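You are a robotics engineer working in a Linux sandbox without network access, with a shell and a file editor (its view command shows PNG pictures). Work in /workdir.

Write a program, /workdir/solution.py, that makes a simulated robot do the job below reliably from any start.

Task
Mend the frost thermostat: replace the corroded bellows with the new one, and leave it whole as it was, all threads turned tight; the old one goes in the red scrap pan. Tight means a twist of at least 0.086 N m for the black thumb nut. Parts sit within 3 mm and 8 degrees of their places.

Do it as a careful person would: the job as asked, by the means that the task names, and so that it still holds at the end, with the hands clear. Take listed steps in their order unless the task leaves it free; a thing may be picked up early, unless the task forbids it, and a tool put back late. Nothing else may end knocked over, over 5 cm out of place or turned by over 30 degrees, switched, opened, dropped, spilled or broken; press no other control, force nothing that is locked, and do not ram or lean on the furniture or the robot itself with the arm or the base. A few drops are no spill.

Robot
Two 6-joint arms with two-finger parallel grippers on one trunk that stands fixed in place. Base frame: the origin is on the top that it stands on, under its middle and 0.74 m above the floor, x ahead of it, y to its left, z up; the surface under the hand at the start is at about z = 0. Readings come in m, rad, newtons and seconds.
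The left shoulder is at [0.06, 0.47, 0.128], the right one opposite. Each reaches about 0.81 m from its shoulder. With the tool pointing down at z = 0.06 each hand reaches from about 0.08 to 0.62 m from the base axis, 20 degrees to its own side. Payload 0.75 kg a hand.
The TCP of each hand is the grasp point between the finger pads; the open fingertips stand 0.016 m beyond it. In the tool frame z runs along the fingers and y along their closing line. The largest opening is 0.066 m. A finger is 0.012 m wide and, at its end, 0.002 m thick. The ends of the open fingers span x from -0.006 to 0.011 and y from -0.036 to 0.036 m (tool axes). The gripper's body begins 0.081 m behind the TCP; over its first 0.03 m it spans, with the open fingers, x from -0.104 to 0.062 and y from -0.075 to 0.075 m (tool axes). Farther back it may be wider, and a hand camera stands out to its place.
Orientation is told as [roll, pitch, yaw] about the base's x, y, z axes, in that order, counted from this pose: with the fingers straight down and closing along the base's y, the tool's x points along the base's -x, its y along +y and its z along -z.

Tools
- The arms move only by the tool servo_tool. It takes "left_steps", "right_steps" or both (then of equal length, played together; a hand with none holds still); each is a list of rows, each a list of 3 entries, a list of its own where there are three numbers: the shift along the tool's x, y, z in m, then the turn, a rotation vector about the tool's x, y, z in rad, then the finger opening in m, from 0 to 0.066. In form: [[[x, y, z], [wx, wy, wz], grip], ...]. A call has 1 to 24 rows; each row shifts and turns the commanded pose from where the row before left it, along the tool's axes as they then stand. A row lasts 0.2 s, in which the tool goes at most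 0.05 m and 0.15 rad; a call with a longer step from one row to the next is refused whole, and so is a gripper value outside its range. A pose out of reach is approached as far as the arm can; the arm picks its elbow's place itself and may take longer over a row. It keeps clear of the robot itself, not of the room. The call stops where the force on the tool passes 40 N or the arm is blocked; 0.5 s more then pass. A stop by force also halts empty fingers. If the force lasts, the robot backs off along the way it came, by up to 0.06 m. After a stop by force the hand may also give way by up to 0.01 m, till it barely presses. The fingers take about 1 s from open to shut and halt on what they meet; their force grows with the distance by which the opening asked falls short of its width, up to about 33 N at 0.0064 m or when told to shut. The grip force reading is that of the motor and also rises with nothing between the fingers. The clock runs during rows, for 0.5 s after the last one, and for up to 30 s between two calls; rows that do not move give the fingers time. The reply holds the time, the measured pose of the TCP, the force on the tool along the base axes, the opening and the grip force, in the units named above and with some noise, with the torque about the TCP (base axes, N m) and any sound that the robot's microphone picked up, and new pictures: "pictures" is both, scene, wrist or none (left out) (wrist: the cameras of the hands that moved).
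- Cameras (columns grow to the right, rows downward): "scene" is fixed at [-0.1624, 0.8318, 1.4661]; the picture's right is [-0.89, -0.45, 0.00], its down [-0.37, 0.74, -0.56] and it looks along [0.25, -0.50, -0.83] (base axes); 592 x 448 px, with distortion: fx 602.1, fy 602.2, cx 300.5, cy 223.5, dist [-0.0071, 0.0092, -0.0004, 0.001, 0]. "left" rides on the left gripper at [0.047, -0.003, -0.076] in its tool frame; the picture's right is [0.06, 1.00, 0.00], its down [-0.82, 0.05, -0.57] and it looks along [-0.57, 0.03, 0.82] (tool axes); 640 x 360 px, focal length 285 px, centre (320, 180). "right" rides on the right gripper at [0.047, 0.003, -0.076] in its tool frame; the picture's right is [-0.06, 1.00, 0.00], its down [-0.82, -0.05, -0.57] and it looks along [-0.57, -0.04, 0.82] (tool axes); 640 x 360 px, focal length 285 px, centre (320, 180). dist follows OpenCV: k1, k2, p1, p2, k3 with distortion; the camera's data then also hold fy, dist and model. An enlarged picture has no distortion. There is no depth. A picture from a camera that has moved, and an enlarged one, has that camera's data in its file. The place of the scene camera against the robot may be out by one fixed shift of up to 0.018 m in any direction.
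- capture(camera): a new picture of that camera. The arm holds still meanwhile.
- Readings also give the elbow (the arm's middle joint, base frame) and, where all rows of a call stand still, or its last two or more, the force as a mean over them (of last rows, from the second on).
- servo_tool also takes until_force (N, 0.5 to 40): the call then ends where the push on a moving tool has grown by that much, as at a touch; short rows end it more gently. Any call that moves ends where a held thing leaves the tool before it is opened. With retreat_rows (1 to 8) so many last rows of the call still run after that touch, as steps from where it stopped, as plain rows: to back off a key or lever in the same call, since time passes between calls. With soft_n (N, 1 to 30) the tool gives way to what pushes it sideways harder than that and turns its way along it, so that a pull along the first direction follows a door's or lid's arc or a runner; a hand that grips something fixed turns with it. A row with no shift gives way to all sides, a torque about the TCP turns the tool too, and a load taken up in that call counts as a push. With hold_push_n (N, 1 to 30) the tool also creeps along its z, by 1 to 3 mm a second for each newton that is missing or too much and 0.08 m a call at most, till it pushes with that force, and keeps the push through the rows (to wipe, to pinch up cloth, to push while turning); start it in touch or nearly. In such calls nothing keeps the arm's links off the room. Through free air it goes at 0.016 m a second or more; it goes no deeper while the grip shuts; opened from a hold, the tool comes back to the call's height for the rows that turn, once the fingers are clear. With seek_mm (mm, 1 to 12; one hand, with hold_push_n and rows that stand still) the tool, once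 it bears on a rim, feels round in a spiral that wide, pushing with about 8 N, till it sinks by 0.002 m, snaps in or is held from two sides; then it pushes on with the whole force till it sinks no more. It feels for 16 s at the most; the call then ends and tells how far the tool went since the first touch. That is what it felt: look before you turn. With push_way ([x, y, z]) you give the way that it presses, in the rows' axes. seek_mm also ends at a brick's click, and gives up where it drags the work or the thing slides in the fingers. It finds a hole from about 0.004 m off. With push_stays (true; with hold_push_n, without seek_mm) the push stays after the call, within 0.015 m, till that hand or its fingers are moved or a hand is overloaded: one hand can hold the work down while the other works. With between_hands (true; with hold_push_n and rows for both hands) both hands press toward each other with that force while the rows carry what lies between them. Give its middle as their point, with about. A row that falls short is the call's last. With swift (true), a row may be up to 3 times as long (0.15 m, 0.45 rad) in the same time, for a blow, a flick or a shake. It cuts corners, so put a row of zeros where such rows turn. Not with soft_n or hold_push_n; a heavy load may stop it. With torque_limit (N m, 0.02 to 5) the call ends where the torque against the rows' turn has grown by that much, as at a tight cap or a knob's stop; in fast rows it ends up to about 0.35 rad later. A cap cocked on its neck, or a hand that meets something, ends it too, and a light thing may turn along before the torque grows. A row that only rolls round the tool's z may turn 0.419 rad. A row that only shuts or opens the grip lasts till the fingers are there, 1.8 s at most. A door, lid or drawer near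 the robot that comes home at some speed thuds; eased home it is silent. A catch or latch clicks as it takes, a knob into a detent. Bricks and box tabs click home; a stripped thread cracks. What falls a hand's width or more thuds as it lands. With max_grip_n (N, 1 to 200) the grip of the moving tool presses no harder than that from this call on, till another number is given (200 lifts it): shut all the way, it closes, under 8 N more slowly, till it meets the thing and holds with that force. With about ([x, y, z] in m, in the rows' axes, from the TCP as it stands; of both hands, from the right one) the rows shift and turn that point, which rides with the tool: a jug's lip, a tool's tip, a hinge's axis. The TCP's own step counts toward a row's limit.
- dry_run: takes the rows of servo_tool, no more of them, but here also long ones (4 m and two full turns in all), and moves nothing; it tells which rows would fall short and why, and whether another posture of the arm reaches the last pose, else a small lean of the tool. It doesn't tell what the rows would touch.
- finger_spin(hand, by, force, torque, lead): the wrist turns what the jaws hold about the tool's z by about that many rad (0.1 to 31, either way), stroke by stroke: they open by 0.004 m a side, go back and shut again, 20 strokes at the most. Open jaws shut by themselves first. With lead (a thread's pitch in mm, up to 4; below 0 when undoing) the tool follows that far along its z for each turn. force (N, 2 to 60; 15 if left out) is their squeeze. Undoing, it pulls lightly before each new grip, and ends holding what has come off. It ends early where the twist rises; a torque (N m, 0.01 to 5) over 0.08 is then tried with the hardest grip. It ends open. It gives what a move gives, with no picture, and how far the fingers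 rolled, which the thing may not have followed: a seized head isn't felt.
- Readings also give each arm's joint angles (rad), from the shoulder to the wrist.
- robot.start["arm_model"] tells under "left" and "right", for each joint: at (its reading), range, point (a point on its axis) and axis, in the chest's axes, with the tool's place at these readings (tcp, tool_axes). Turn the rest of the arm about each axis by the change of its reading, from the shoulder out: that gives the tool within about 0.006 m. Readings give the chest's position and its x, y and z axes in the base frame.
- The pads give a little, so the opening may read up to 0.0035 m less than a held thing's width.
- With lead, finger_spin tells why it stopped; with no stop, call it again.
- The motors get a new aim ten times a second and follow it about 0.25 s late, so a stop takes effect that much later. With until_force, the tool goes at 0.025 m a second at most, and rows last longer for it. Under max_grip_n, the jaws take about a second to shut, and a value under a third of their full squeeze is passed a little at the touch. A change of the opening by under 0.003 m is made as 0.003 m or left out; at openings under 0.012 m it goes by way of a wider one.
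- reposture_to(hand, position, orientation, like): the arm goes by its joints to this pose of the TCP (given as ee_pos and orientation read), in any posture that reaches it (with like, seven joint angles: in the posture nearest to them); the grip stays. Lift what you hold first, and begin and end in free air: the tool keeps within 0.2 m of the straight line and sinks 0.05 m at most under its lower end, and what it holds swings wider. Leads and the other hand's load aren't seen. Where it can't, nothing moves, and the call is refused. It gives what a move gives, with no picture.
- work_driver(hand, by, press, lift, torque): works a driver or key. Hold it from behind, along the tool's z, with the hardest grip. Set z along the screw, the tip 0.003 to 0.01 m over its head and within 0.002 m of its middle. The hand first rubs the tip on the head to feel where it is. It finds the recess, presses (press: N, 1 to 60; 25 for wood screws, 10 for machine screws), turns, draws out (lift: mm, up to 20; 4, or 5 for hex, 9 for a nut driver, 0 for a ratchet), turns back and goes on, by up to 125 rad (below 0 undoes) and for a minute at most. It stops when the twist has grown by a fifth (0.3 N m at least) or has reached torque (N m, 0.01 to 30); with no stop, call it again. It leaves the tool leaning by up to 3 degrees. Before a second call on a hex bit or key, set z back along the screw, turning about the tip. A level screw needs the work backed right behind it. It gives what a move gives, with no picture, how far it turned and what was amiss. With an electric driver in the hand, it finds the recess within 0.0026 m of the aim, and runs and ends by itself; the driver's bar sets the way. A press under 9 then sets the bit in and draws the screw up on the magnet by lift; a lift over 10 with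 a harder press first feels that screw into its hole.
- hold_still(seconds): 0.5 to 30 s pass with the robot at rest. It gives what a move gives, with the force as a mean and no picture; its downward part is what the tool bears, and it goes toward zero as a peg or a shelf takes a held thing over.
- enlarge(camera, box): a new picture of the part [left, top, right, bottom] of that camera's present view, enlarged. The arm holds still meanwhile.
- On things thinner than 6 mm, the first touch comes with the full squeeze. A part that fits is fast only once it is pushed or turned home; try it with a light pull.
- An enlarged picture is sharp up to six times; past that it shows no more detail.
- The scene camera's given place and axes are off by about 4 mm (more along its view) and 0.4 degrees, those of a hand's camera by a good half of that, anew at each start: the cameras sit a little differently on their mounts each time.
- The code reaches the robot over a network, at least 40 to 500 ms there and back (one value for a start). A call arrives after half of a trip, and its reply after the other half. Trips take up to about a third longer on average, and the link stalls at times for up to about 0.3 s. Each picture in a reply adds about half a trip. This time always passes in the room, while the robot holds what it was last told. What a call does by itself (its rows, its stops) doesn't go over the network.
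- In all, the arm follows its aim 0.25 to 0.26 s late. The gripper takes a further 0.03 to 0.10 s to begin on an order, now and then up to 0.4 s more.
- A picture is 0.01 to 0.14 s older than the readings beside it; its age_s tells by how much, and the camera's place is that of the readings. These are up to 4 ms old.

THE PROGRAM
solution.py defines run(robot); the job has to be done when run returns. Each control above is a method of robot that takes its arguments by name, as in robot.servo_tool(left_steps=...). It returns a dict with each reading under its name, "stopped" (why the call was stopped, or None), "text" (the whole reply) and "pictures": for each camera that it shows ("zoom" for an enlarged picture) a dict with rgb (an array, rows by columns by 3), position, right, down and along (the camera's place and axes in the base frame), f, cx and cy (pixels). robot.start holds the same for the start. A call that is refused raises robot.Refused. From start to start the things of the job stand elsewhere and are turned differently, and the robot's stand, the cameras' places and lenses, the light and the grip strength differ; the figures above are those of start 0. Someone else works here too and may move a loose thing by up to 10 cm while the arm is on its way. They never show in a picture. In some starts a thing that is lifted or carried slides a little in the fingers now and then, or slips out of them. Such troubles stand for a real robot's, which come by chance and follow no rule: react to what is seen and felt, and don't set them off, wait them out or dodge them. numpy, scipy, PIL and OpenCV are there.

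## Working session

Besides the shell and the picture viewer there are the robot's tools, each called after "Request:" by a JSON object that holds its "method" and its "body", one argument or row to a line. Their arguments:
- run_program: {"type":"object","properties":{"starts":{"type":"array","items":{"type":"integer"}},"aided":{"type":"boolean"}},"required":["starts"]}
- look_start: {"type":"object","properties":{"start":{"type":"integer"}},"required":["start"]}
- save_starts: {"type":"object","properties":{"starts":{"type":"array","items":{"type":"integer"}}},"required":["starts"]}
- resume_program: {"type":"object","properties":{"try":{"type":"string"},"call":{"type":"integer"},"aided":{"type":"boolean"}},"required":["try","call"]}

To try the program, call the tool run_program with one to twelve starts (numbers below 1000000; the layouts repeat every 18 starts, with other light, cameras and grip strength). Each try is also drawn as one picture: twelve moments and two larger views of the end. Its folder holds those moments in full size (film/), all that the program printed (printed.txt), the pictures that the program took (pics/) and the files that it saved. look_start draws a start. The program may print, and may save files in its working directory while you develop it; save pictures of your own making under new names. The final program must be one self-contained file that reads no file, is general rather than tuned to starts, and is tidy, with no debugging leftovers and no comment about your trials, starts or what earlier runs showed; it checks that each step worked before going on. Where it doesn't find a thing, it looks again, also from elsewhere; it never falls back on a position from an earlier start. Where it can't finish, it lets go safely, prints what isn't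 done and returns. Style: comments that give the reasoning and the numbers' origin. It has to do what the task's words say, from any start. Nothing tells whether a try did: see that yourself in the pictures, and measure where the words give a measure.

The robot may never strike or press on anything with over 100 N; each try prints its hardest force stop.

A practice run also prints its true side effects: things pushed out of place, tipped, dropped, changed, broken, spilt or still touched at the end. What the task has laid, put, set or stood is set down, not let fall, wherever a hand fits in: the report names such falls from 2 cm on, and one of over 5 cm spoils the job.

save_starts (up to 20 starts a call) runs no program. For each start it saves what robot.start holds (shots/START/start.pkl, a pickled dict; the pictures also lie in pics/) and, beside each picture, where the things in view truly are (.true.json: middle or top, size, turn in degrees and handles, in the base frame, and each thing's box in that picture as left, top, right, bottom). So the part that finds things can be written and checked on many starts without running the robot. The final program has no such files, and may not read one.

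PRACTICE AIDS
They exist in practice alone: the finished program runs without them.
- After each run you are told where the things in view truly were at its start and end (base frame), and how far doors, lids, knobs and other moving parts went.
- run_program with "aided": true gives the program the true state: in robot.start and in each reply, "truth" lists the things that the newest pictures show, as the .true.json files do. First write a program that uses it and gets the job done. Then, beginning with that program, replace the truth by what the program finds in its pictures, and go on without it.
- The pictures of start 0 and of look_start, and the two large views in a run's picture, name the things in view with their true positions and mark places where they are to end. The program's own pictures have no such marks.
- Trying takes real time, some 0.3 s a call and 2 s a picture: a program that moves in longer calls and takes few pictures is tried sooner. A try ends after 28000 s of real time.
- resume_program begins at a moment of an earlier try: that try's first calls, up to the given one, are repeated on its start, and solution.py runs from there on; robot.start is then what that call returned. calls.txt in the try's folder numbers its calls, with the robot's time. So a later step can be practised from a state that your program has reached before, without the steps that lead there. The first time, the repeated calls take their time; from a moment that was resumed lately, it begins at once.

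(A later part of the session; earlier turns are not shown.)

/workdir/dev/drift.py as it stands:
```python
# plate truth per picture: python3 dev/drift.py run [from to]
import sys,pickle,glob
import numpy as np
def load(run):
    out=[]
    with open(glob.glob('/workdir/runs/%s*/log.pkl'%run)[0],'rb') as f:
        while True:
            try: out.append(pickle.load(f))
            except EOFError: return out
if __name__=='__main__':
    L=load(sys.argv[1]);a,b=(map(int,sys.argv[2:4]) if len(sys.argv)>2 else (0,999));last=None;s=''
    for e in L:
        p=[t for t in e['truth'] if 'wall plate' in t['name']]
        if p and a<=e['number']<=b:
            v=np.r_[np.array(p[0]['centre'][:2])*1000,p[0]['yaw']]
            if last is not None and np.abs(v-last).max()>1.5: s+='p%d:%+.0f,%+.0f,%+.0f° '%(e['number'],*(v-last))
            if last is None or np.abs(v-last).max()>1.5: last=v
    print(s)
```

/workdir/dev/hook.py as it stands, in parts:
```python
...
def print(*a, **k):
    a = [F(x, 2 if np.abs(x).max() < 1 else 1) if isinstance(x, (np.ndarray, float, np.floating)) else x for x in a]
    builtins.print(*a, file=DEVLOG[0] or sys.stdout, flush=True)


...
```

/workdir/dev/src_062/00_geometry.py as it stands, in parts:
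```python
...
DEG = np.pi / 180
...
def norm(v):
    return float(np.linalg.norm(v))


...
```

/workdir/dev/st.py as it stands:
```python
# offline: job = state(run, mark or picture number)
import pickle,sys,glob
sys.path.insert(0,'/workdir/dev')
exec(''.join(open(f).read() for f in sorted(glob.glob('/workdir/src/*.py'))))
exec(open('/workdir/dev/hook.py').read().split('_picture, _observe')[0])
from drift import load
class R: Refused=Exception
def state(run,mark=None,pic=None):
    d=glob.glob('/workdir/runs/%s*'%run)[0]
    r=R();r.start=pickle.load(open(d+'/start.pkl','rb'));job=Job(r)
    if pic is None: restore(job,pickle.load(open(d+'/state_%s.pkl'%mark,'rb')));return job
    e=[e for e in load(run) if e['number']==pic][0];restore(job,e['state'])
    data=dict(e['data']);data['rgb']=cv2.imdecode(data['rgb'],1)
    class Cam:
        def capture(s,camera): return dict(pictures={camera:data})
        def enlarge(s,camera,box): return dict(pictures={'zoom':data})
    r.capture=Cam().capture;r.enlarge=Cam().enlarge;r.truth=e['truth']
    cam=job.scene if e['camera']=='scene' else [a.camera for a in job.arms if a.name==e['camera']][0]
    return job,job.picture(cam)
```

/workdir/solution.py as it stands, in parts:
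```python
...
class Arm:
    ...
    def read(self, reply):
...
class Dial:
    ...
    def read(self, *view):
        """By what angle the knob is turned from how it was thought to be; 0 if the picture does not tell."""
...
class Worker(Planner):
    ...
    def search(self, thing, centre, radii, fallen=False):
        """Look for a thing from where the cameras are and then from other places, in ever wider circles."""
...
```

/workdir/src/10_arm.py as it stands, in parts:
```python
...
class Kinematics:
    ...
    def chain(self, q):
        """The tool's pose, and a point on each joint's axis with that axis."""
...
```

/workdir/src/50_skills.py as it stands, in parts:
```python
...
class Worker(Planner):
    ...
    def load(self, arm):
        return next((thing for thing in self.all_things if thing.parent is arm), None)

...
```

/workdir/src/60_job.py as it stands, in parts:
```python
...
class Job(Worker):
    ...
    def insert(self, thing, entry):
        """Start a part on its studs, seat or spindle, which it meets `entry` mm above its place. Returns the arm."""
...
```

```bash
cd /workdir && for r in 208 209 210 218; do echo "== $r"; grep -B4 -A12 "TROUBLE the s[cp]" runs/063_start$r/dev.txt | cut -c1-170; grep "  p[0-9]* c[0-9]* . \(pan\|tray\)" runs/063_start$r/dev.txt | head -8 | cut -c1-120; done
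```

```text
== 208
   shut corroded bellows 0.0367
  p76 c357 r bellow 0.96 n=80 d=-1.0,0.6,-2.0 0.6 e -3,-0,-1 -0
  p76 c357 r pan FAIL 0.45 n=276 d=-0.0,0.0,-0.0 0.0 e 6,-17,-0 92
  p76 c357 r pan FAIL 0.28 n=343 d=-0.0,0.0,-0.0 0.0 e 6,-17,-0 92
   TROUBLE the scrap pan is not where it was
     rank scrap pan 1.04 0.93 b0.07 t0 39,-271,0 | 1.04 0.93 b0.07 t0 39,-271,0 | 0.38 0.29 b0.08 t0 38,-258,-0 5
     rank scrap pan 1.04 0.93 b0.07 t0 38,-274,0 | 1.04 0.93 b0.07 t0 38,-274,0 | 0.38 0.27 b0.10 t0 44,-274,-0 5
     rank scrap pan 1.08 0.93 b0.07 t0 36,-271,0 | 1.08 0.93 b0.07 t0 36,-271,0 2
  p78 c360 r pan 0.93 n=150 d=-4.3,-1.7,0.2 0.0 e -3,-5,0 -179
  p79 c362 r bellow 0.96 n=79 d=-0.3,0.2,-0.4 0.6 e -2,-1,-2 1
  p79 c362 r pan 0.98 n=145 d=-0.3,-0.0,0.3 0.0 e -3,-6,0 -179
  p80 c364 r bellow 0.96 n=78 d=0.1,-0.1,-0.1 0.2 e -2,-1,-3 0
     lower -> -0.9,0.4,-3.1 0.12,0.28,-0.70 F -0.4,-0.1,16.0
  p81 c368 r bellow 0.94 n=73 d=-0.3,0.8,-2.7 0.1 e -2,-1,-2 0
MARK 8 call 368 t 760.3
STEP 8 clear the plate real 1164
MARK 9 call 368 t 760.3
  p1 c7 s tray 0.80 n=146 d=-22.7,0.4,-7.0 0.3 e -3,-18,-0 1
  p1 c7 s tray 0.79 n=143 d=1.3,0.8,-3.8 0.1 e -2,-20,-0 1
  p1 c7 s pan 0.81 n=106 d=5.7,4.6,-2.8 0.9 e 12,-38,-0 92
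  p1 c7 s pan 0.78 n=106 d=0.8,-1.5,-2.1 0.1 e 12,-41,-0 92
  p10 c25 l tray 0.99 n=247 d=0.3,2.7,1.0 1.0 e -6,0,0 1
  p76 c357 r pan FAIL 0.45 n=276 d=-0.0,0.0,-0.0 0.0 e 6,-17,-0 92
  p76 c357 r pan FAIL 0.28 n=343 d=-0.0,0.0,-0.0 0.0 e 6,-17,-0 92
  p78 c360 r pan 0.93 n=150 d=-4.3,-1.7,0.2 0.0 e -3,-5,0 -179
== 209
   shut corroded bellows 0.0370
  p73 c345 r bellow 0.96 n=82 d=-0.1,-0.0,-0.3 0.2 e 0,-5,-1 0
  p73 c345 r pan FAIL 0.54 n=176 d=-0.0,0.0,0.0 0.0 e -5,9,-0 90
  p73 c345 r pan FAIL 0.54 n=177 d=-0.0,0.0,0.0 0.0 e -5,9,-0 90
   TROUBLE the scrap pan is not where it was
     rank scrap pan 1.03 0.90 b0.09 t0 289,-375,0 | 1.02 0.90 b0.09 t0 289,-375,0 | 0.56 0.43 b0.10 t0 285,-361,-0 17
     rank scrap pan 1.04 0.92 b0.09 t0 288,-375,0 | 1.04 0.92 b0.09 t0 288,-375,0 | 0.54 0.45 b0.07 t0 290,-392,-0 8
     rank scrap pan 1.18 0.86 b0.09 t0 288,-375,0 | 1.18 0.86 b0.09 t0 288,-375,0 | 0.81 0.56 b0.10 t0 284,-361,-0 5
  p75 c348 r pan 0.86 n=198 d=-0.0,0.1,0.2 0.1 e -3,-5,0 -180
  p76 c350 r bellow 0.96 n=82 d=-0.1,0.1,-0.2 0.2 e 0,-5,-2 0
  p76 c350 r pan 0.96 n=194 d=-0.0,0.1,0.2 0.2 e -3,-5,0 -180
  p77 c352 r bellow 0.96 n=83 d=0.1,0.1,0.1 0.0 e -1,-5,-2 0
     lower -> -1.9,0.1,-2.0 0.26,0.42,-0.29 F -1.0,-0.1,13.5
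  p78 c356 r bellow 0.98 n=79 d=-0.2,0.2,-1.8 0.0 e 0,-5,-1 1
MARK 8 call 356 t 694.6
STEP 8 clear the plate real 1020
MARK 9 call 356 t 694.6
  p1 c6 s tray 0.82 n=194 d=-7.8,3.0,-0.6 0.2 e 6,-5,0 -1
  p1 c6 s tray 0.84 n=216 d=10.2,-5.4,1.2 0.1 e 1,-14,0 -1
  p2 c6 l tray 0.89 n=182 d=-0.9,1.7,-0.1 0.1 e 4,-12,0 -1
  p3 c6 r tray 0.75 n=98 d=0.5,1.7,-0.2 0.6 e 6,-12,0 -0
  p2 c6 l pan 0.79 n=75 d=-2.8,12.0,-1.0 0.1 e 0,-5,-0 90
  p2 c6 l pan 0.79 n=75 d=0.1,-0.3,-0.5 0.1 e 1,-5,-0 90
  p3 c6 r pan 0.78 n=59 d=-1.9,12.1,-0.1 0.2 e -1,7,-0 90
  p10 c24 l tray 0.95 n=231 d=-2.9,-0.3,0.4 0.1 e 4,-5,0 -0
== 210
  p81 c348 r bellow 0.91 n=80 d=-0.4,0.3,-5.1 1.0 e 2,0,1 3
  p81 c348 r thermo 0.85 n=82 d=-0.4,2.4,1.1 0.2 e 0,2,-0 0
  p81 c348 r pan FAIL 0.56 n=215 d=-0.0,0.0,0.0 0.0 e 3,1,-0 89
  p81 c348 r pan FAIL 0.55 n=215 d=-0.0,0.0,0.0 0.0 e 3,1,-0 89
   TROUBLE the scrap pan is not where it was
     rank scrap pan 0.72 0.58 b0.08 t0 91,-219,0 | 0.71 0.58 b0.08 t0 91,-219,0 | 0.64 0.51 b0.09 t0 92,-209,-0 17
     rank scrap pan 1.07 0.93 b0.08 t0 93,-218,0 | 1.07 0.93 b0.08 t0 93,-218,0 | 1.05 0.93 b0.09 t0 93,-203,-0 8
     rank scrap pan 1.37 0.93 b0.08 t0 94,-217,0 | 1.37 0.93 b0.08 t0 94,-217,0 | 0.82 0.47 b0.09 t0 94,-202,-0 4
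  p83 c351 r pan 0.93 n=172 d=0.4,0.1,0.0 0.3 e 5,2,0 1
  p84 c353 r bellow 0.94 n=78 d=-0.3,0.1,-0.4 0.4 e 2,-1,-0 4
  p84 c353 r thermo 0.85 n=80 d=0.4,0.3,0.2 0.0 e 0,1,-0 0
  p84 c353 r pan 0.98 n=166 d=0.3,0.0,0.0 0.1 e 5,2,0 1
  p85 c355 r bellow 0.96 n=78 d=0.1,-0.1,-0.6 0.1 e 1,-0,-1 4
  p85 c355 r thermo 0.83 n=39 d=0.2,0.1,-0.1 0.0 e 0,1,-0 0
     lower -> -1.7,-0.2,-1.2 0.25,0.30,-0.10 F -0.4,-1.5,18.6
  p86 c359 r thermo 0.85 n=82 d=0.1,-0.5,0.5 0.1 e 0,1,-0 0
  p86 c359 r bellow 0.97 n=73 d=-0.3,0.5,-1.7 0.1 e 2,-0,-1 5
  p1 c7 s pan 0.84 n=82 d=-14.0,7.9,1.4 1.7 e -5,9,0 88
  p1 c7 s pan 0.83 n=82 d=-0.8,1.7,1.3 0.2 e -6,11,0 88
  p3 c7 r pan 0.74 n=87 d=7.2,8.7,-4.6 1.2 e -2,18,-0 89
  p8 c19 l tray 0.82 n=139 d=-2.5,1.0,-0.1 0.0 e 2,3,0 180
  p8 c19 l tray 0.83 n=135 d=0.0,-0.1,0.9 0.3 e 3,2,0 -180
  p9 c19 r pan 0.74 n=151 d=4.6,-13.8,-0.6 0.5 e 4,1,-0 89
  p16 c37 l tray 0.94 n=242 d=-4.3,-1.0,0.0 0.0 e 3,1,0 -180
  p81 c348 r pan FAIL 0.56 n=215 d=-0.0,0.0,0.0 0.0 e 3,1,-0 89
== 218
  p11 c26 r thermo 0.98 n=286 d=-0.9,0.4,0.4 0.2 e 1,-4,-0 -1
  p12 c29 l thermo 0.91 n=119 d=0.3,0.2,0.9 0.1 e 1,-4,-0 -1
  p12 c29 l tray FAIL 0.43 n=269 d=-0.0,0.0,-0.0 0.0 e -9,11,-0 93
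  p12 c29 l tray FAIL 0.43 n=274 d=-0.0,0.0,-0.0 0.0 e -9,11,-0 93
   TROUBLE the spares tray is not where it was
     rank spares tray 1.07 0.92 b0.12 t0 160,230,-0 | 1.07 0.92 b0.12 t0 160,230,-0 | 0.58 0.48 b0.07 t0 167,225,-0 17
     rank spares tray 1.07 0.92 b0.12 t0 159,231,-0 | 1.07 0.92 b0.12 t0 159,231,-0 | 0.59 0.51 b0.07 t0 147,210,-0 8
     rank spares tray 1.29 0.94 b0.12 t0 160,232,-0 | 1.29 0.94 b0.12 t0 160,232,-0 | 0.57 0.36 b0.07 t0 147,214,-0 4
  p14 c32 l tray 0.94 n=458 d=0.7,0.1,0.1 0.1 e 1,3,-0 179
  p15 c34 l thermo 0.96 n=232 d=0.7,-1.0,0.2 0.2 e 1,-4,-0 -1
  p16 c36 l thermo 0.97 n=294 d=-0.5,0.3,0.2 0.1 e 1,-4,-0 -1
  p17 c38 l thermo 0.98 n=238 d=0.1,0.2,0.2 0.1 e 1,-4,-0 -1
  p18 c41 r thermo 0.99 n=322 d=0.4,-0.1,-0.2 0.2 e 1,-4,-0 -1
  p19 c43 r thermo 0.99 n=323 d=-0.1,0.2,-0.1 0.2 e 1,-4,-0 -1
  p20 c46 r thermo 0.99 n=283 d=-0.3,0.1,0.3 0.1 e 1,-4,-0 -1
  p21 c49 l thermo 0.92 n=142 d=-0.5,-0.5,-0.5 0.1 e 1,-4,-0 -1
  p21 c49 l tray 0.94 n=266 d=-1.4,-1.7,-0.0 0.0 e 2,1,-0 179
  p1 c7 s tray FAIL 0.60 n=164 d=-0.0,0.0,0.0 0.0 e -2,6,-0 1
  p1 c7 s pan 0.86 n=265 d=-4.4,6.9,5.4 0.2 e -13,-2,0 180
  p1 c7 s pan 0.86 n=265 d=-0.4,0.5,3.5 0.3 e -12,0,0 180
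  p2 c7 l pan 0.75 n=118 d=-2.2,0.8,-0.7 2.6 e -15,-3,0 -178
  p3 c7 r pan 0.78 n=212 d=0.3,-2.2,0.2 0.5 e -13,-2,0 -179
  p5 c11 r tray 0.69 n=68 d=-9.8,0.9,-0.1 2.9 e -14,9,-0 94
  p4 c11 l pan 0.75 n=100 d=-0.9,-1.0,-0.7 0.4 e -6,-3,0 -179
  p5 c11 r pan 0.81 n=77 d=-0.1,-1.7,0.1 0.0 e -4,-3,0 -179
```

```bash
cd /workdir && for r in 206 207; do echo "== $r"; grep -B14 -A22 "TROUBLE the bridge" runs/063_start$r/dev.txt | cut -c1-170; done
```

```text
== 206
      come_down -1.1,0.4,-2.0 -0.01,0.04,0.19
      come_down 0.4,-0.2,1.6 -0.15,-0.10,0.16
  p79 c384 l bellow 0.96 n=106 d=-0.0,0.0,0.1 0.2 e -4,-2,1 75
  p79 c384 l thermo 0.92 n=152 d=0.0,0.1,-0.0 0.2 e -4,-3,-0 -1
   insert 0.1,-0.0,3.3 -0.03,-0.38,-0.09 F 3.6,-4.4,4.8
   seated 0.51 4.2,-6.4,14.3
  p80 c388 l thermo 0.96 n=247 d=0.3,0.6,0.3 0.1 e -4,-3,-0 -1
  p80 c388 l bellow 0.92 n=97 d=-0.0,0.2,1.0 0.5 e -3,-2,1 75
   placed new bellows True 0.92 -0.1,0.2,1.3 -0.5,-0.3,90.1
MARK 10 call 388 t 917.0
STEP 10 put the bridge back real 1417
  p81 c390 l thermo 0.95 n=371 d=-0.7,0.7,-0.1 0.0 e -4,-3,-0 -1
  p81 c390 l bridge FAIL 0.03 n=224 d=-0.0,-0.0,-0.0 0.0 
  p81 c390 l bridge FAIL 0.03 n=227 d=-0.0,-0.0,-0.0 0.0 
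   TROUBLE the bridge is not where it was
     rank bridge 1.06 0.85 b0.15 t0 439,180,0 | 1.04 0.85 b0.13 t0 439,180,0 | 0.48 0.41 b0.06 t90 444,187,12 10
     rank bridge 1.06 0.85 b0.15 t0 439,180,0 | 1.04 0.85 b0.13 t0 439,180,0 | 0.54 0.46 b0.06 t90 445,187,12 8
     rank bridge 1.41 0.85 b0.13 t0 439,180,-0 | 1.37 0.80 b0.15 t0 439,180,-0 | 0.33 0.19 b0.06 t90 444,187,12 3
  p84 c395 l bridge 0.85 n=310 d=-0.3,-0.2,-1.2 0.1 e -2,-4,-0 179
  p85 c397 l bridge 0.95 n=223 d=0.2,0.4,-0.7 0.1 e -1,-4,-0 179
   hover -2.0,2.4,-0.8 0.63,0.36,-0.01 0.4,-1.4,-0.3,-0.1,0.5,0.5
   shut bridge 0.0229
  p86 c404 l bridge 0.85 n=192 d=0.1,0.1,-0.8 0.5 e -2,-4,-1 180
  p87 c406 l bridge 0.80 n=198 d=0.1,-0.2,-0.3 0.7 e -4,-4,1 179
  p87 c406 l thermo 0.98 n=255 d=1.5,0.1,0.7 0.2 e -4,-3,0 -1
  p88 c409 l bridge 0.85 n=200 d=0.0,-0.1,-0.1 0.3 e -3,-2,0 179
  p88 c409 l thermo 0.97 n=253 d=-0.2,0.1,0.0 0.0 e -4,-3,0 -1
      come_down -0.7,-1.5,-0.7 -0.16,-0.26,0.20
      come_down -0.5,-0.6,1.3 -0.18,0.17,0.11
      come_down 0.87,0.29,-0.43 -0.01,-0.14,0.07
      come_down 0.28,0.08,-0.46 -0.09,-0.02,0.07
  p89 c415 l bridge 0.82 n=200 d=0.0,0.0,-0.1 0.2 e -4,-2,-1 179
  p89 c415 l thermo 0.97 n=266 d=0.0,-0.2,-0.1 0.0 e -4,-3,0 -1
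   insert 0.2,0.1,9.4 -0.17,0.05,-0.07 F 3.2,-4.1,4.3
   seated -0.56 5.9,-8.3,13.2
  p90 c419 l thermo 0.94 n=459 d=0.3,0.3,0.0 0.1 e -4,-2,0 -1
  p90 c419 l bridge 0.90 n=203 d=0.1,0.1,-0.5 1.0 e -4,-2,-1 179
== 207
      come_down -0.9,-1.3,-0.9 -0.24,-0.04,-0.18
      come_down 1.0,-0.8,-0.7 -0.04,0.06,-0.17
      come_down 0.2,-0.2,1.4 0.16,-0.01,0.10
  p95 c398 r bellow 0.96 n=106 d=-0.0,-0.0,0.1 0.0 e 4,-2,2 -70
  p95 c398 r thermo 0.94 n=139 d=0.4,0.3,-0.1 0.2 e 4,-1,-0 1
   insert 0.1,-0.7,1.8 -0.30,-0.10,0.06 F 0.4,2.4,7.0
   seated 1.3 -0.1,-0.3,14.5
  p96 c402 r thermo 0.98 n=220 d=0.2,-0.3,0.3 0.0 e 5,-2,-0 1
  p96 c402 r bellow 0.92 n=98 d=0.3,-0.3,1.6 0.3 e 5,-3,2 -71
   placed new bellows True 0.92 -0.1,-0.5,1.9 -0.0,-0.3,-89.2
MARK 10 call 402 t 798.0
STEP 10 put the bridge back real 1207
  p97 c404 r bridge FAIL 0.07 n=233 d=0.0,0.0,-0.0 0.0 e -17,-48,0 1
  p97 c404 r bridge FAIL 0.11 n=292 d=0.0,0.0,-0.0 0.0 e -17,-48,0 1
   TROUBLE the bridge is not where it was
     rank bridge 0.98 0.79 b0.12 t0 62,-82,0 | 0.98 0.77 b0.14 t0 62,-82,0 | 0.40 0.30 b0.10 t0 128,-51,35 4
     rank bridge 0.98 0.79 b0.12 t0 62,-82,0 | 0.98 0.77 b0.14 t0 62,-82,0 | 0.40 0.30 b0.10 t0 128,-51,35 4
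     rank bridge 1.25 0.76 b0.14 t0 62,-82,0 | 1.23 0.76 b0.12 t0 62,-82,0 2
  p99 c407 r bridge 0.76 n=628 d=0.1,-0.0,0.0 0.1 e 6,-2,0 1
  p100 c410 r thermo 0.92 n=207 d=0.1,0.3,0.6 0.3 e 5,-2,-0 1
  p100 c410 r bridge 0.81 n=137 d=-0.9,0.5,0.0 0.2 e 5,-2,-0 1
   hover 0.9,-0.9,-1.7 -0.24,0.11,-0.06 -0.3,-1.1,-0.6,0.4,0.2,0.1
   shut bridge 0.0230
  p101 c418 r bridge 0.76 n=261 d=-0.0,0.2,-0.0 0.3 e 4,-2,-0 1
  p101 c418 r thermo 0.88 n=151 d=-0.1,0.3,0.2 0.1 e 5,-2,0 1
  p102 c420 r bridge 0.87 n=260 d=0.0,-0.1,-0.1 0.1 e 4,-2,-1 1
  p102 c420 r thermo 0.97 n=231 d=-0.1,-0.2,-0.2 0.1 e 5,-2,-0 1
  p103 c422 r bridge 0.89 n=261 d=-0.0,0.1,-0.1 0.2 e 5,-1,-1 1
  p103 c422 r thermo 0.98 n=111 d=0.1,-0.1,-0.0 0.1 e 5,-1,-0 1
      come_down -1.2,-1.4,-1.2 0.13,-0.05,0.30
      come_down 0.47,0.09,0.65 0.04,0.24,-0.03
  p104 c426 r bridge 0.91 n=264 d=-0.0,0.0,-0.1 0.1 e 5,-1,-1 1
  p104 c426 r thermo 0.98 n=128 d=0.1,0.1,-0.1 0.0 e 5,-1,-0 1
   insert 0.8,0.3,9.4 -0.14,-0.04,0.19 F 0.0,1.4,3.8
   seated -0.95 0.9,1.7,12.3
  p105 c430 r thermo FAIL 0.06 n=273 d=0.0,-0.0,-0.0 0.0 e 5,3,-0 1
  p105 c430 r thermo 0.99 n=262 d=-3.8,-0.6,-0.4 0.2 e 5,-1,-0 1
```

```bash
cd /workdir && for r in 218 209; do echo "== $r"; grep -B10 -A12 "TROUBLE the thumb" runs/063_start$r/dev.txt | cut -c1-170; done
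```

```text
== 218
   stroke 0.04 4.9,-4.5,5.3 0.38,0.12,-0.05 0.4,0.1,19.4 0.0138 strayed -1.0,-0.4 -0.24
   [551] servo_tool stopped in row 4 (left hand): the torque grew by the amount asked; the commanded pose is now the measured one | stopped in row 4 (left hand): the torq
  p122 c552 l thermo 0.96 n=248 d=-0.4,-0.5,0.1 0.5 e 2,-3,-0 -1
   stroke 0.03 3.4,-5.9,4.7 0.34,0.09,-0.09 0.4,0.3,19.2 0.0138 strayed -1.1,-0.1 -0.48
  p123 c555 l thermo 0.96 n=323 d=0.3,-0.2,0.3 0.1 e 2,-3,-0 -1
MARK 12 call 555 t 1330.8
STEP 12 screw on the other nut real 1984
  p124 c557 l thermo 0.86 n=142 d=0.2,0.5,0.0 0.2 e 2,-3,-0 -1
  p124 c557 l nut FAIL 0.18 n=35 d=0.0,0.0,-0.0 0.0 e 94,-6,-41 -29
  p124 c557 l nut FAIL 0.18 n=35 d=0.0,0.0,-0.0 0.0 e 94,-6,-41 -29
   TROUBLE the thumb nut is not where it was
     rank thumb nut 0.88 0.70 b0.14 t0 440,177,0 | 0.79 0.66 b0.12 t90 436,174,8 | 0.79 0.66 b0.12 t90 434,176,8 63
     rank thumb nut 0.88 0.70 b0.14 t0 440,177,0 | 0.79 0.66 b0.12 t90 435,175,8 | 0.79 0.66 b0.12 t90 444,178,8 8
     rank thumb nut 1.27 0.90 b0.14 t0 440,177,-0 | 0.80 0.57 b0.12 t90 444,179,8 | 0.63 0.43 b0.12 t90 436,174,8 8
  p127 c562 l nut 0.90 n=66 d=-0.4,0.8,-0.2 0.1 e 4,-4,-0 37
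  p128 c564 l nut 0.95 n=36 d=-0.1,0.3,-0.2 0.0 e 4,-4,-0 37
   hover -1.9,-1.6,-7.5 1.3,0.7,-0.2 0.43,-0.56,-0.12,-0.17,0.47,-0.04
  p129 c566 l nut 0.96 n=38 d=-0.2,0.2,-0.1 0.0 e 3,-4,-0 37
   hover 1.4,1.4,-1.6 0.05,-0.21,-0.13 0.29,-0.55,0.02,-0.25,0.16,-0.24
   shut thumb nut 0.0147
  p130 c574 l nut 0.89 n=27 d=-0.2,0.2,-0.2 0.1 e 3,-4,-1 37
  p131 c576 l nut 0.90 n=29 d=0.1,-0.1,-0.2 0.0 e 2,-4,-1 37
  p131 c576 l thermo 0.85 n=232 d=1.2,0.1,-0.5 0.6 e 2,-3,0 -1
== 209
  p120 c526 r thermo 0.88 n=100 d=-0.1,0.1,0.1 0.1 e 5,-6,-0 -0
  p120 c526 r nut 0.95 n=34 d=0.2,-0.0,-0.1 0.0 e 5,-6,-0 158
   hover -0.2,-2.8,-12.7 -1.8,1.0,-0.9 0.4,-2.1,-0.0,0.2,0.1,0.2
  p121 c528 r thermo 0.88 n=98 d=0.0,-0.1,-0.0 0.1 e 5,-6,-0 -0
  p121 c528 r nut 0.95 n=34 d=0.0,-0.0,-0.0 0.0 e 5,-6,-0 158
   hover -0.1,-2.8,-12.6 -1.8,1.0,-0.9 0.4,-2.1,-0.0,0.2,0.1,0.2
  p122 c530 r thermo 0.88 n=98 d=0.0,-0.1,0.0 0.0 e 5,-6,-0 -0
  p122 c530 r nut 0.95 n=34 d=0.0,0.1,-0.1 0.0 e 4,-6,-1 158
   hover -0.3,-2.8,-12.7 -1.8,1.0,-0.9 0.4,-2.1,-0.0,0.2,0.1,0.2
   shut thumb nut 0.0000
   TROUBLE the thumb nut is not where it was
     rank thumb nut 1.03 0.82 b0.16 t0 252,-165,-0 | 0.82 0.67 b0.12 t90 247,-165,8 | 0.78 0.65 b0.12 t90 257,-167,8 63
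     rank thumb nut 1.03 0.82 b0.16 t0 252,-165,-0 | 0.79 0.65 b0.12 t90 257,-167,8 | 0.74 0.60 b0.12 t90 247,-165,8 8
     rank thumb nut 1.15 0.78 b0.16 t0 252,-165,-0 | 0.62 0.44 b0.12 t90 248,-167,8 | 0.59 0.40 b0.12 t90 257,-164,8 5
  p124 c542 r nut 0.77 n=113 d=-0.1,-0.3,-0.0 0.0 e 4,-6,-0 121
  p125 c544 r thermo 0.79 n=93 d=-0.0,-0.2,0.1 0.1 e 5,-6,0 -0
  p125 c544 r nut 0.95 n=34 d=0.3,0.4,0.1 0.0 e 4,-6,-0 121
   hover -0.5,-1.9,-12.5 -1.8,1.0,-1.3 0.4,-2.1,-0.0,0.2,0.1,0.2
  p126 c546 r thermo 0.85 n=98 d=0.1,-0.2,-0.1 0.2 e 5,-6,0 -1
  p126 c546 r nut 0.95 n=34 d=-0.0,0.3,-0.1 0.0 e 4,-6,-0 121
   hover -0.4,-2.5,-12.6 -1.8,1.0,-0.8 0.4,-2.1,-0.0,0.2,0.1,0.2
  p127 c548 r thermo 0.85 n=98 d=-0.0,-0.0,-0.1 0.1 e 5,-5,0 -1
  p127 c548 r nut 0.95 n=34 d=0.1,0.1,-0.1 0.0 e 4,-6,-0 121
   hover -0.4,-2.5,-12.5 -1.7,1.0,-0.8 0.4,-2.1,-0.0,0.2,0.1,0.2
  p128 c550 r thermo 0.86 n=102 d=0.1,-0.0,-0.0 0.0 e 5,-6,0 -1
  p128 c550 r nut 0.95 n=34 d=-0.0,0.1,-0.1 0.0 e 4,-6,-0 121
   hover -0.5,-2.5,-12.4 -1.7,1.0,-0.8 0.4,-2.1,-0.0,0.2,0.1,0.2
   shut thumb nut 0.0000
   TROUBLE the thumb nut is not where it was
     rank thumb nut 1.01 0.82 b0.16 t0 252,-165,-0 | 0.79 0.65 b0.12 t90 249,-169,8 | 0.77 0.64 b0.12 t90 257,-164,8 98
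     rank thumb nut 1.01 0.82 b0.16 t0 252,-165,-0 | 0.77 0.63 b0.12 t90 249,-169,8 | 0.74 0.61 b0.12 t90 248,-162,8 8
     rank thumb nut 0.97 0.65 b0.16 t0 252,-165,-0 | 0.48 0.27 b0.12 t90 248,-161,8 | 0.47 0.27 b0.12 t90 250,-169,8 6
     rank thumb nut 0.90 0.72 b0.15 t0 252,-164,-0 | 0.74 0.61 b0.12 t90 254,-160,8 | 0.74 0.61 b0.12 t90 248,-168,8 96
     rank thumb nut 0.90 0.72 b0.15 t0 252,-164,-0 | 0.74 0.61 b0.12 t90 254,-160,8 | 0.74 0.61 b0.12 t90 249,-168,8 8
     rank thumb nut 1.27 0.90 b0.15 t0 252,-164,-0 | 0.63 0.40 b0.12 t90 254,-160,8 | 0.62 0.45 b0.12 t90 248,-167,8 8
  p132 c565 r nut 0.90 n=65 d=-0.2,-0.4,-0.1 0.0 e 4,-5,-0 121
  p133 c567 r thermo 0.85 n=94 d=-0.2,0.2,0.0 0.0 e 5,-5,0 -1
  p133 c567 r nut 0.95 n=35 d=0.6,-0.7,-0.2 0.1 e 4,-6,-0 121
   hover -0.8,-5.3,-11.7 -1.7,1.2,-0.9 0.2,-0.6,0.2,0.1,0.4,1.1
  p134 c569 r thermo 0.87 n=107 d=0.1,0.1,-0.1 0.0 e 5,-5,0 -1
  p134 c569 r nut 0.95 n=36 d=0.2,-0.1,-0.2 0.0 e 4,-6,-0 121
```

```bash
cd /workdir && cat > /tmp/e.py <<'E'
import sys; sys.path.insert(0,'/workdir/dev')
from st import *
rows=[]
for run in ['062_start%d'%s for s in (200,202,204,205)]+['063_start%d'%s for s in (206,207,208,209,210,212,215,218)]:
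    job=state(run,1); L=load(run)
    for k in (0,1):
        arm=job.arms[k]; prev=None; out=[]
        for e in L:
            s=e['state']['nodes'][k]
            if e['camera']==arm.name and s['opening']>0 and s['ease_doubt'][1]<(0.25*DEG)**2 and (prev is None or np.abs(prev-s['ease']).max()>1e-9):
                T,p,ax=arm.kin.chain(s['q'])
                out.append((norm((p[4]-p[1])[:2]),np.sin(s['q'][1]),norm((T[:3,3]-p[4])[:2])*np.sign((T[:3,3]-p[4])[:2]@(p[4]-p[1])[:2]),*(s['ease']/DEG),e['number']))
            prev=s['ease']
        rows.append((run,k,np.array(out)))
import pickle; pickle.dump(rows,open('/tmp/ease.pkl','wb'))
A=np.vstack([r[2] for r in rows if len(r[2])]); print(A.shape)
for j in range(6):
    y=A[:,3+j]; X=np.c_[np.ones(len(A)),A[:,0]-0.45,A[:,1],A[:,2]]
    c=np.linalg.lstsq(X,y,rcond=None)[0]; c1=np.linalg.lstsq(X[:,:2],y,rcond=None)[0]; print(j,'sd %.2f'%y.std(),c,'res %.2f'%(y-X@c).std(),c1,'res %.2f'%(y-X[:,:2]@c1).std())
for lo in np.arange(0.15,0.6,0.05):
    m=(A[:,0]>=lo)&(A[:,0]<lo+.05)
    if m.any(): print('%.2f'%lo,m.sum(),np.median(A[m,3:9],0),A[m,3:9].std(0))
for run,k,a in rows:
    if len(a)>5:
        X=np.c_[np.ones(len(a)),a[:,0]-0.45]; c=np.linalg.lstsq(X,a[:,4],rcond=None)[0]; print(run,k,len(a),c,'%.2f'%(a[:,4]-X@c).std(), 'elbow %.2f %.2f'%(a[:,5].mean(),a[:,5].std()))
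E
OMP_NUM_THREADS=1 python3 /tmp/e.py
```

```text
(864, 10)
0 sd 0.27 -0.7,-5.4,2.0,-0.8 res 0.25 0.10,0.98 res 0.26
1 sd 0.59 -0.1,8.1,-3.5,0.4 res 0.54 -1.4,-2.8 res 0.55
2 sd 0.39 -0.9,-6.3,2.4,-0.7 res 0.37 0.1,1.3 res 0.38
3 sd 0.25 0.1,-2.1,0.5,0.8 res 0.24 0.32,-0.50 res 0.24
4 sd 0.34 0.7,4.6,-1.9,0.4 res 0.32 -0.0,-1.3 res 0.33
5 sd 0.40 -0.5,-1.9,0.9,-0.7 res 0.40 -0.15,0.89 res 0.40
0.15 8 -0.10,-0.92,-0.17,0.43,0.30,-0.57 0.49,0.62,0.24,0.32,0.32,0.87
0.20 28 -0.12,-0.77,-0.26,0.32,0.28,-0.20 0.39,0.40,0.21,0.24,0.28,0.41
0.25 8 -0.3,-1.2,0.0,0.5,0.2,-0.8 0.62,0.46,0.45,0.31,0.26,0.76
0.30 27 0.0,-1.3,-0.1,0.4,0.1,-0.4 0.24,0.50,0.38,0.26,0.29,0.37
0.35 93 0.1,-1.4,0.0,0.3,0.0,-0.2 0.21,0.45,0.28,0.24,0.28,0.41
0.40 135 0.2,-1.5,0.1,0.4,-0.1,-0.2 0.25,0.56,0.32,0.25,0.32,0.45
0.45 389 0.1,-1.6,0.1,0.3,-0.0,-0.2 0.22,0.57,0.36,0.23,0.30,0.36
0.50 145 0.1,-1.6,0.1,0.3,-0.1,-0.1 0.22,0.57,0.47,0.24,0.40,0.35
0.55 22 0.1,-1.8,0.5,0.4,-0.2,-0.3 0.17,0.53,0.60,0.16,0.50,0.32
062_start200 0 51 -1.1,-3.0 0.31 elbow -0.00 0.54
062_start200 1 12 -1.1,-5.3 0.27 elbow -0.08 0.60
062_start202 0 62 -1.2,-5.0 0.44 elbow 0.23 0.28
062_start202 1 6 -1.1,0.5 0.13 elbow -0.02 0.17
062_start204 0 34 -1.0,-4.5 0.37 elbow -0.16 0.22
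062_start204 1 33 -1.2,-3.7 0.21 elbow 0.16 0.22
062_start205 0 8 -0.8,-4.1 0.36 elbow -0.02 0.42
062_start205 1 70 -1.4,-0.5 0.59 elbow -0.07 0.27
063_start206 0 38 -1.3,-1.6 0.28 elbow -0.21 0.41
063_start206 1 35 -1.3,-3.2 0.66 elbow 0.12 0.28
063_start207 0 9 -1.3,-4.6 0.28 elbow -0.39 0.58
063_start207 1 60 -1.2,-1.2 0.50 elbow -0.14 0.25
063_start208 0 43 -1.6,-2.5 0.32 elbow 0.14 0.21
063_start208 1 32 -1.5,-2.2 0.59 elbow 0.20 0.28
063_start209 0 7 -1.3,-4.9 0.14 elbow 0.09 0.46
063_start209 1 60 -1.6,-6.1 0.69 elbow 0.13 0.28
063_start210 0 38 -1.6,-3.7 0.33 elbow 0.03 0.28
063_start210 1 34 -1.4,0.5 0.48 elbow -0.00 0.31
063_start212 0 57 -1.4,-2.0 0.71 elbow 0.07 0.28
063_start212 1 6 -1.6,-4.1 0.30 elbow 0.33 0.40
063_start215 0 58 -1.6,-4.0 0.24 elbow -0.05 0.30
063_start215 1 36 -2.2,-3.9 0.28 elbow 0.55 0.51
063_start218 0 64 -1.4,-1.7 0.70 elbow 0.37 0.46
063_start218 1 11 -1.5,-3.0 0.33 elbow 0.15 0.48
```

```bash
cd /workdir && python3 - <<'E'
import pickle,numpy as np
rows=pickle.load(open('/tmp/ease.pkl','rb'))
for run,k,a in rows:
    if (run[-3:],k) in (('209',1),('212',0),('218',0),('205',1)):
        print(run,k,' '.join('p%d:%.2f/%.1f/%.1f'%(r[9],r[0],r[4],r[5]) for r in a))
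E
grep -n "stopped in\|reposture" runs/063_start209/dev.txt runs/063_start212/dev.txt | cut -c1-130; grep "STEP\|MARK" runs/063_start209/dev.txt | cut -c1-50 | paste - - 
```

```text
062_start205 1 p7:0.47/-1.5/0.1 p8:0.50/-1.6/-0.3 p9:0.48/-1.7/-0.0 p13:0.47/-1.2/-0.7 p14:0.47/-1.5/-0.6 p20:0.44/-1.3/0.1 p23:0.48/-1.3/0.3 p24:0.48/-1.7/0.2 p25:0.48/-1.8/0.1 p27:0.48/-1.6/-0.0 p29:0.48/-1.8/0.2 p31:0.47/-1.9/-0.1 p33:0.48/-1.8/0.0 p35:0.48/-1.8/0.0 p37:0.48/-1.8/-0.0 p39:0.48/-1.7/-0.2 p41:0.48/-1.7/-0.1 p45:0.40/-1.7/0.1 p46:0.47/-2.0/0.6 p47:0.47/-2.0/-0.0 p49:0.47/-1.7/-0.1 p51:0.47/-1.7/0.0 p53:0.47/-1.7/0.2 p55:0.47/-1.7/0.0 p57:0.47/-1.7/0.2 p59:0.47/-1.7/0.1 p61:0.47/-1.7/-0.2 p63:0.47/-1.9/0.1 p68:0.48/-1.6/0.1 p69:0.47/-1.8/-0.1 p71:0.38/-1.4/0.0 p72:0.48/-1.8/0.1 p75:0.36/-1.8/-0.1 p76:0.53/-1.7/-0.4 p79:0.51/-2.0/0.0 p80:0.51/-2.0/0.1 p85:0.47/-2.0/0.2 p86:0.38/-1.5/-0.2 p91:0.47/-1.9/-0.0 p92:0.40/-1.7/0.3 p99:0.48/-1.7/0.1 p101:0.48/-1.8/-0.1 p103:0.48/-1.8/0.0 p105:0.48/-1.7/-0.0 p108:0.45/-1.8/-0.5 p110:0.47/-1.9/-0.1 p111:0.47/-1.8/-0.5 p113:0.47/-1.7/-0.3 p116:0.44/-1.6/-0.6 p118:0.47/-2.0/0.3 p119:0.46/-1.7/-0.3 p121:0.46/-1.8/0.1 p123:0.46/-1.7/-0.3 p129:0.46/-0.6/-0.3 p130:0.48/-0.5/0.2 p131:0.48/-0.4/0.0 p137:0.46/-0.2/0.0 p139:0.46/-0.4/-0.2 p141:0.46/-0.3/-0.1 p143:0.46/-0.3/-0.1 p145:0.46/-0.3/-0.2 p147:0.46/-0.3/-0.2 p149:0.46/-0.3/-0.1 p155:0.46/-0.5/-0.3 p157:0.56/-0.3/-1.2 p162:0.45/-0.4/-0.3 p163:0.53/-0.8/0.2 p168:0.42/-0.4/0.1 p169:0.46/-0.3/0.2 p170:0.48/-0.3/-0.4
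063_start209 1 p7:0.45/-2.3/0.8 p8:0.49/-2.0/0.5 p9:0.46/-2.1/0.5 p15:0.37/-2.0/-0.4 p16:0.37/-2.2/0.0 p18:0.45/-2.0/0.4 p20:0.35/-1.9/0.1 p23:0.50/-2.0/0.7 p24:0.50/-2.4/0.7 p25:0.49/-2.4/0.4 p26:0.49/-2.1/0.3 p28:0.49/-2.3/0.7 p30:0.49/-2.1/0.5 p32:0.49/-2.1/0.4 p34:0.49/-1.9/0.4 p36:0.49/-1.9/0.4 p38:0.49/-1.9/0.7 p40:0.49/-2.0/0.2 p42:0.49/-2.0/0.2 p46:0.51/-2.2/0.5 p47:0.42/-2.0/0.1 p50:0.42/-1.6/-0.0 p52:0.42/-1.7/0.0 p54:0.42/-1.6/0.1 p56:0.42/-1.6/0.1 p58:0.42/-1.6/0.1 p60:0.42/-1.6/0.2 p62:0.42/-1.6/0.1 p64:0.42/-1.6/-0.0 p68:0.37/-1.7/0.3 p69:0.45/-1.3/-0.3 p71:0.42/-1.8/0.2 p72:0.46/-1.8/-0.0 p78:0.25/-0.9/0.1 p87:0.43/-1.7/0.1 p88:0.43/-2.0/0.2 p93:0.45/-2.0/0.1 p94:0.51/-2.2/0.1 p100:0.49/-2.0/0.0 p102:0.49/-1.9/-0.0 p104:0.49/-2.0/-0.4 p106:0.49/-1.9/-0.3 p108:0.49/-2.3/-0.0 p110:0.49/-2.2/0.0 p112:0.49/-2.1/-0.0 p133:0.36/-0.6/0.2 p134:0.36/-0.6/0.1 p140:0.42/-0.1/-0.0 p142:0.42/-0.1/-0.1 p144:0.42/-0.1/-0.2 p146:0.42/-0.3/-0.2 p148:0.42/-0.2/-0.3 p150:0.42/-0.1/-0.1 p152:0.42/-0.1/-0.2 p158:0.42/-0.4/0.2 p159:0.45/-0.3/-0.1 p160:0.50/-0.6/0.4 p165:0.46/-0.2/-0.4 p166:0.44/-0.4/-0.0 p171:0.46/-0.4/-0.1
063_start212 0 p4:0.11/0.3/-0.7 p6:0.10/0.3/-0.4 p16:0.22/-1.1/-0.4 p19:0.40/-1.4/-0.2 p23:0.40/-1.6/0.2 p26:0.46/-2.0/0.1 p27:0.44/-1.9/0.3 p28:0.44/-2.0/0.4 p30:0.44/-1.8/0.3 p32:0.44/-1.9/0.4 p34:0.44/-1.9/0.5 p36:0.44/-1.9/0.6 p38:0.44/-1.8/0.5 p40:0.44/-1.8/0.6 p42:0.44/-1.9/0.6 p44:0.44/-1.9/0.6 p48:0.39/-1.6/0.1 p49:0.49/-2.1/-0.1 p50:0.49/-1.8/0.6 p52:0.49/-1.8/-0.1 p54:0.49/-1.8/-0.2 p56:0.49/-1.7/-0.1 p58:0.49/-1.9/-0.1 p60:0.49/-1.9/0.0 p62:0.49/-1.9/0.0 p64:0.49/-1.9/-0.0 p66:0.49/-1.9/-0.2 p70:0.55/-2.1/0.0 p71:0.47/-1.9/0.0 p73:0.41/-1.7/0.2 p78:0.23/-1.3/-0.3 p83:0.47/-1.7/-0.3 p84:0.41/-1.8/0.4 p89:0.47/-1.9/0.2 p90:0.39/-1.6/-0.2 p96:0.45/-1.8/-0.1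 p98:0.45/-1.8/0.1 p100:0.45/-1.8/0.0 p102:0.45/-1.8/0.0 p104:0.45/-1.8/0.3 p106:0.45/-1.9/0.3 p108:0.44/-1.9/0.2 p115:0.54/-0.7/-0.1 p116:0.55/-0.6/0.2 p122:0.49/-0.5/0.0 p124:0.49/-0.4/-0.2 p126:0.49/-0.4/0.0 p128:0.49/-0.5/0.1 p130:0.49/-0.5/0.1 p132:0.49/-0.4/0.2 p134:0.49/-0.4/0.1 p140:0.49/-0.3/-0.0 p141:0.45/-0.1/0.1 p142:0.54/-0.2/-0.1 p147:0.47/-0.0/-0.2 p148:0.41/-0.0/-0.2 p153:0.47/-0.2/-0.3
063_start218 0 p4:0.11/0.3/-0.3 p12:0.23/-1.1/0.1 p15:0.52/-1.3/-0.2 p16:0.49/-1.9/0.3 p17:0.53/-1.9/0.7 p24:0.53/-2.0/0.7 p25:0.49/-1.8/0.0 p27:0.41/-1.1/-1.2 p29:0.51/-2.2/0.6 p31:0.40/-1.2/0.1 p34:0.46/-1.9/0.5 p35:0.46/-1.7/-0.0 p37:0.46/-1.9/0.3 p39:0.46/-1.8/0.2 p41:0.46/-1.9/0.4 p43:0.46/-1.9/0.3 p45:0.46/-1.6/0.1 p47:0.46/-1.8/0.3 p49:0.46/-1.7/0.3 p51:0.46/-1.4/-0.1 p55:0.39/-1.6/0.3 p56:0.54/-1.3/0.3 p57:0.54/-2.3/0.8 p58:0.54/-2.5/0.9 p60:0.54/-2.1/0.9 p62:0.54/-1.8/0.2 p64:0.54/-1.8/0.1 p66:0.54/-1.9/0.5 p68:0.54/-1.9/0.7 p70:0.54/-2.0/1.0 p72:0.53/-2.3/0.7 p74:0.54/-2.2/1.0 p78:0.52/-2.1/0.8 p79:0.50/-2.2/0.9 p81:0.42/-1.1/0.3 p87:0.27/-1.6/0.6 p92:0.50/-2.1/0.9 p93:0.42/-1.7/0.5 p98:0.50/-2.3/1.2 p99:0.39/-2.0/0.9 p105:0.46/-2.1/0.8 p107:0.46/-2.1/0.8 p109:0.46/-2.0/1.0 p111:0.46/-2.0/0.8 p113:0.46/-2.0/0.7 p115:0.46/-1.9/0.7 p117:0.46/-1.8/1.1 p128:0.48/-0.6/-0.1 p129:0.48/-0.5/0.0 p136:0.53/-0.7/0.6 p138:0.53/-0.4/-0.5 p140:0.54/-0.5/0.3 p142:0.53/-0.8/0.5 p144:0.54/-0.6/0.4 p146:0.53/-0.7/0.5 p148:0.53/-0.6/0.3 p154:0.53/-0.4/0.2 p155:0.48/-0.3/-0.3 p156:0.54/-0.2/-0.6 p161:0.44/0.0/-0.4 p162:0.49/-0.4/0.3 p167:0.49/-0.5/-0.1 p168:0.49/-0.2/-0.2 p169:0.53/-0.7/0.2
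runs/063_start209/dev.txt:295:   [515] servo_tool stopped in row 4 (right hand): the torque grew by the amount asked; the commande
runs/063_start209/dev.txt:298:   [518] servo_tool stopped in row 4 (right hand): the torque grew by the amount asked; the commande
runs/063_start209/dev.txt:398:   [665] servo_tool stopped in row 6 (right hand): the torque grew by the amount asked; the commande
runs/063_start209/dev.txt:401:   [668] servo_tool stopped in row 5 (right hand): the torque grew by the amount asked; the commande
runs/063_start212/dev.txt:282:   [481] servo_tool stopped in row 21 (left hand): the torque grew by the amount asked; the commande
runs/063_start212/dev.txt:285:   [484] servo_tool stopped in row 4 (left hand): the torque grew by the amount asked; the commanded
runs/063_start212/dev.txt:343:   [598] servo_tool stopped in row 21 (left hand): the torque grew by the amount asked; the commande
runs/063_start212/dev.txt:346:   [601] servo_tool stopped in row 8 (left hand): the torque grew by the amount asked; the commanded
MARK 0 call 0 t 0	STEP 0 find the things real 0
MARK 1 call 6 t 12.3	STEP 1 see them from close by real 25
MARK 2 call 26 t 62.4	STEP 2 take off the knob real 72
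MARK 3 call 64 t 144.2	STEP 3 take off the cover real 222
MARK 4 call 95 t 211.7	STEP 4 undo one nut real 346
MARK 5 call 214 t 431.1	STEP 5 undo the other nut real 649
MARK 6 call 319 t 625.9	STEP 6 take off the bridge real 928
MARK 7 call 335 t 657.3	STEP 7 put the old bellows in the pan real 969
MARK 8 call 356 t 694.6	STEP 8 clear the plate real 1020
MARK 9 call 356 t 694.6	STEP 9 seat the new bellows real 1020
MARK 10 call 383 t 741.1	STEP 10 put the bridge back real 1084
MARK 11 call 410 t 782.4	STEP 11 screw on one nut real 1135
MARK 12 call 522 t 992.1	STEP 12 screw on the other nut real 1492
MARK 13 call 672 t 1250.5	STEP 13 check the inside real 1931
MARK 14 call 674 t 1253.5	STEP 14 put the cover back real 1935
MARK 15 call 699 t 1295.7	STEP 15 put the knob back real 2005
MARK 16 call 724 t 1338.8	STEP 16 leave the thermostat where it stood real 2
MARK 17 call 724 t 1338.8	
```

```bash
cd /workdir && grep -c reposture runs/0[56]*/dev.txt | grep -v ":0"; cat > /tmp/e2.py <<'E'
import sys; sys.path.insert(0,'/workdir/dev')
import pickle,numpy as np,re
from drift import load
np.set_printoptions(precision=2,suppress=True,linewidth=200)
rows=pickle.load(open('/tmp/ease.pkl','rb'))
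SAG=np.array([0,-1.2,0,.3,0,-.2]); B=[];Af=[]
for run,k,a in rows:
    txt=open('/workdir/runs/%s/dev.txt'%run).read().split('\n'); first=999; p=0
    for l in txt:
        m=re.match(r'  p(\d+) ',l)
        if m: p=int(m[1])
        if 'is now the measured' in l or 'stopped in' in l: first=p;break
    sag=SAG.copy()
    if run.startswith('062'): 
        m=re.search(r'SAG = np.array\((\[.*?\])\)',open('/workdir/runs/%s/solution.py'%run).read()); sag=np.array(eval(m[1]))
    b=a[a[:,9]<=first].copy(); b[:,3:9]-=sag; af=a[a[:,9]>first+3]
    B.append(b);Af.append(af)
    f=lambda x: (np.median(x[:,3:9]-np.outer(x[:,0]-.45,[0,-3.5,1.3,0,0,0]),0) if len(x)>2 else '')
    print(run,k,first,len(b),f(b),len(af),f(af))
for A in (np.vstack(B),np.vstack(Af)):
    print(len(A))
    for j in range(6):
        y=A[:,3+j]; X=np.c_[np.ones(len(A)),A[:,0]-0.45]
        c=np.linalg.lstsq(X,y,rcond=None)[0]; print(j,'sd %.2f'%y.std(),c,'res %.2f'%(y-X@c).std())
E
python3 /tmp/e2.py
```

```text
runs/053_start3/dev.txt:2
runs/054_start101/dev.txt:3
runs/063_start208/dev.txt:1
runs/063_start218/dev.txt:1
062_start200 0 999 51 [-0.08 -0.31  0.02  0.06  0.09 -0.  ] 0 
062_start200 1 999 12 [-0.03 -0.31 -0.14  0.15  0.1  -0.16] 0 
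062_start202 0 111 48 [ 0.42 -0.58  0.22  0.08 -0.12  0.31] 13 [-0.06 -0.42  0.09  0.24 -0.09 -0.36]
062_start202 1 111 6 [-0.05  0.06 -0.12  0.26 -0.1  -0.06] 0 
062_start204 0 110 22 [ 0.2  -0.45 -0.35  0.15 -0.02  0.2 ] 12 [ 0.06 -0.96  0.02  0.33 -0.06 -0.06]
062_start204 1 110 30 [ 0.09 -0.43  0.16  0.25 -0.02 -0.28] 2 
062_start205 0 126 8 [ 0.05 -0.04 -0.06  0.25  0.09 -0.37] 0 
062_start205 1 126 53 [ 0.22 -0.87 -0.02  0.18  0.28 -0.22] 16 [-0.03 -0.31 -0.14 -0.07  0.13  0.57]
063_start206 0 112 34 [ 0.29 -0.11 -0.3  -0.25  0.15  0.44] 3 [-0.15 -1.03  0.16  0.25 -0.37 -0.29]
063_start206 1 112 21 [ 0.19 -0.6   0.1   0.07 -0.07  0.29] 14 [-0.1  -0.78  0.02  0.03 -0.06  0.07]
063_start207 0 127 8 [-0.32  0.19 -0.22  0.09  0.4  -0.06] 1 
063_start207 1 127 47 [ 0.18 -0.43 -0.05  0.1   0.08 -0.02] 12 [ 0.   -0.46 -0.04 -0.    0.06  0.5 ]
063_start208 0 116 37 [ 0.17 -0.48  0.26  0.05 -0.14  0.04] 5 [ 0.1  -1.11  0.1   0.31 -0.55 -0.08]
063_start208 1 116 19 [ 0.25 -0.72  0.38 -0.   -0.16 -0.01] 13 [-0.01 -1.04  0.05  0.38 -0.06 -0.15]
063_start209 0 115 7 [ 0.03 -0.08  0.11  0.2  -0.13 -0.15] 0 
063_start209 1 115 45 [ 0.44 -0.68  0.18 -0.05 -0.25  0.44] 15 [ 0.1  -0.3  -0.02  0.06  0.17  0.71]
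063_start210 0 120 35 [-0.   -0.35  0.08 -0.08  0.11 -0.06] 2 
063_start210 1 120 21 [ 0.18 -0.58 -0.1   0.08  0.05 -0.02] 13 [-0.07 -1.18  0.23  0.38 -0.1  -0.17]
063_start212 0 110 42 [ 0.27 -0.63  0.06  0.17 -0.17  0.2 ] 15 [ 0.03 -0.29 -0.04  0.23 -0.04 -0.51]
063_start212 1 110 6 [ 0.13 -0.62  0.4  -0.06 -0.15  0.2 ] 0 
063_start215 0 190 58 [ 0.05 -0.3  -0.15 -0.07  0.01  0.08] 0 
063_start215 1 190 36 [ 0.22 -0.91  0.42  0.02  0.02 -0.02] 0 
063_start218 0 120 47 [-0.24 -0.58  0.52  0.16 -0.37 -0.4 ] 17 [ 0.08 -0.3   0.04  0.13 -0.07 -0.43]
063_start218 1 120 11 [ 0.18 -0.3   0.19  0.19  0.04  0.14] 0 
704
0 sd 0.28 [0.13 1.16] res 0.26
1 sd 0.46 [-0.5  -3.63] res 0.34
2 sd 0.41 [0.09 1.41] res 0.39
3 sd 0.23 [ 0.06 -0.39] res 0.22
4 sd 0.35 [-0.02 -1.32] res 0.34
5 sd 0.37 [0.02 1.03] res 0.36
153
0 sd 0.17 [-0.01 -0.38] res 0.17
1 sd 0.42 [-0.59 -2.04] res 0.41
2 sd 0.29 [0.02 1.03] res 0.29
3 sd 0.25 [ 0.15 -0.21] res 0.25
4 sd 0.29 [-0.03 -0.5 ] res 0.29
5 sd 0.50 [ 0.06 -3.13] res 0.48
```

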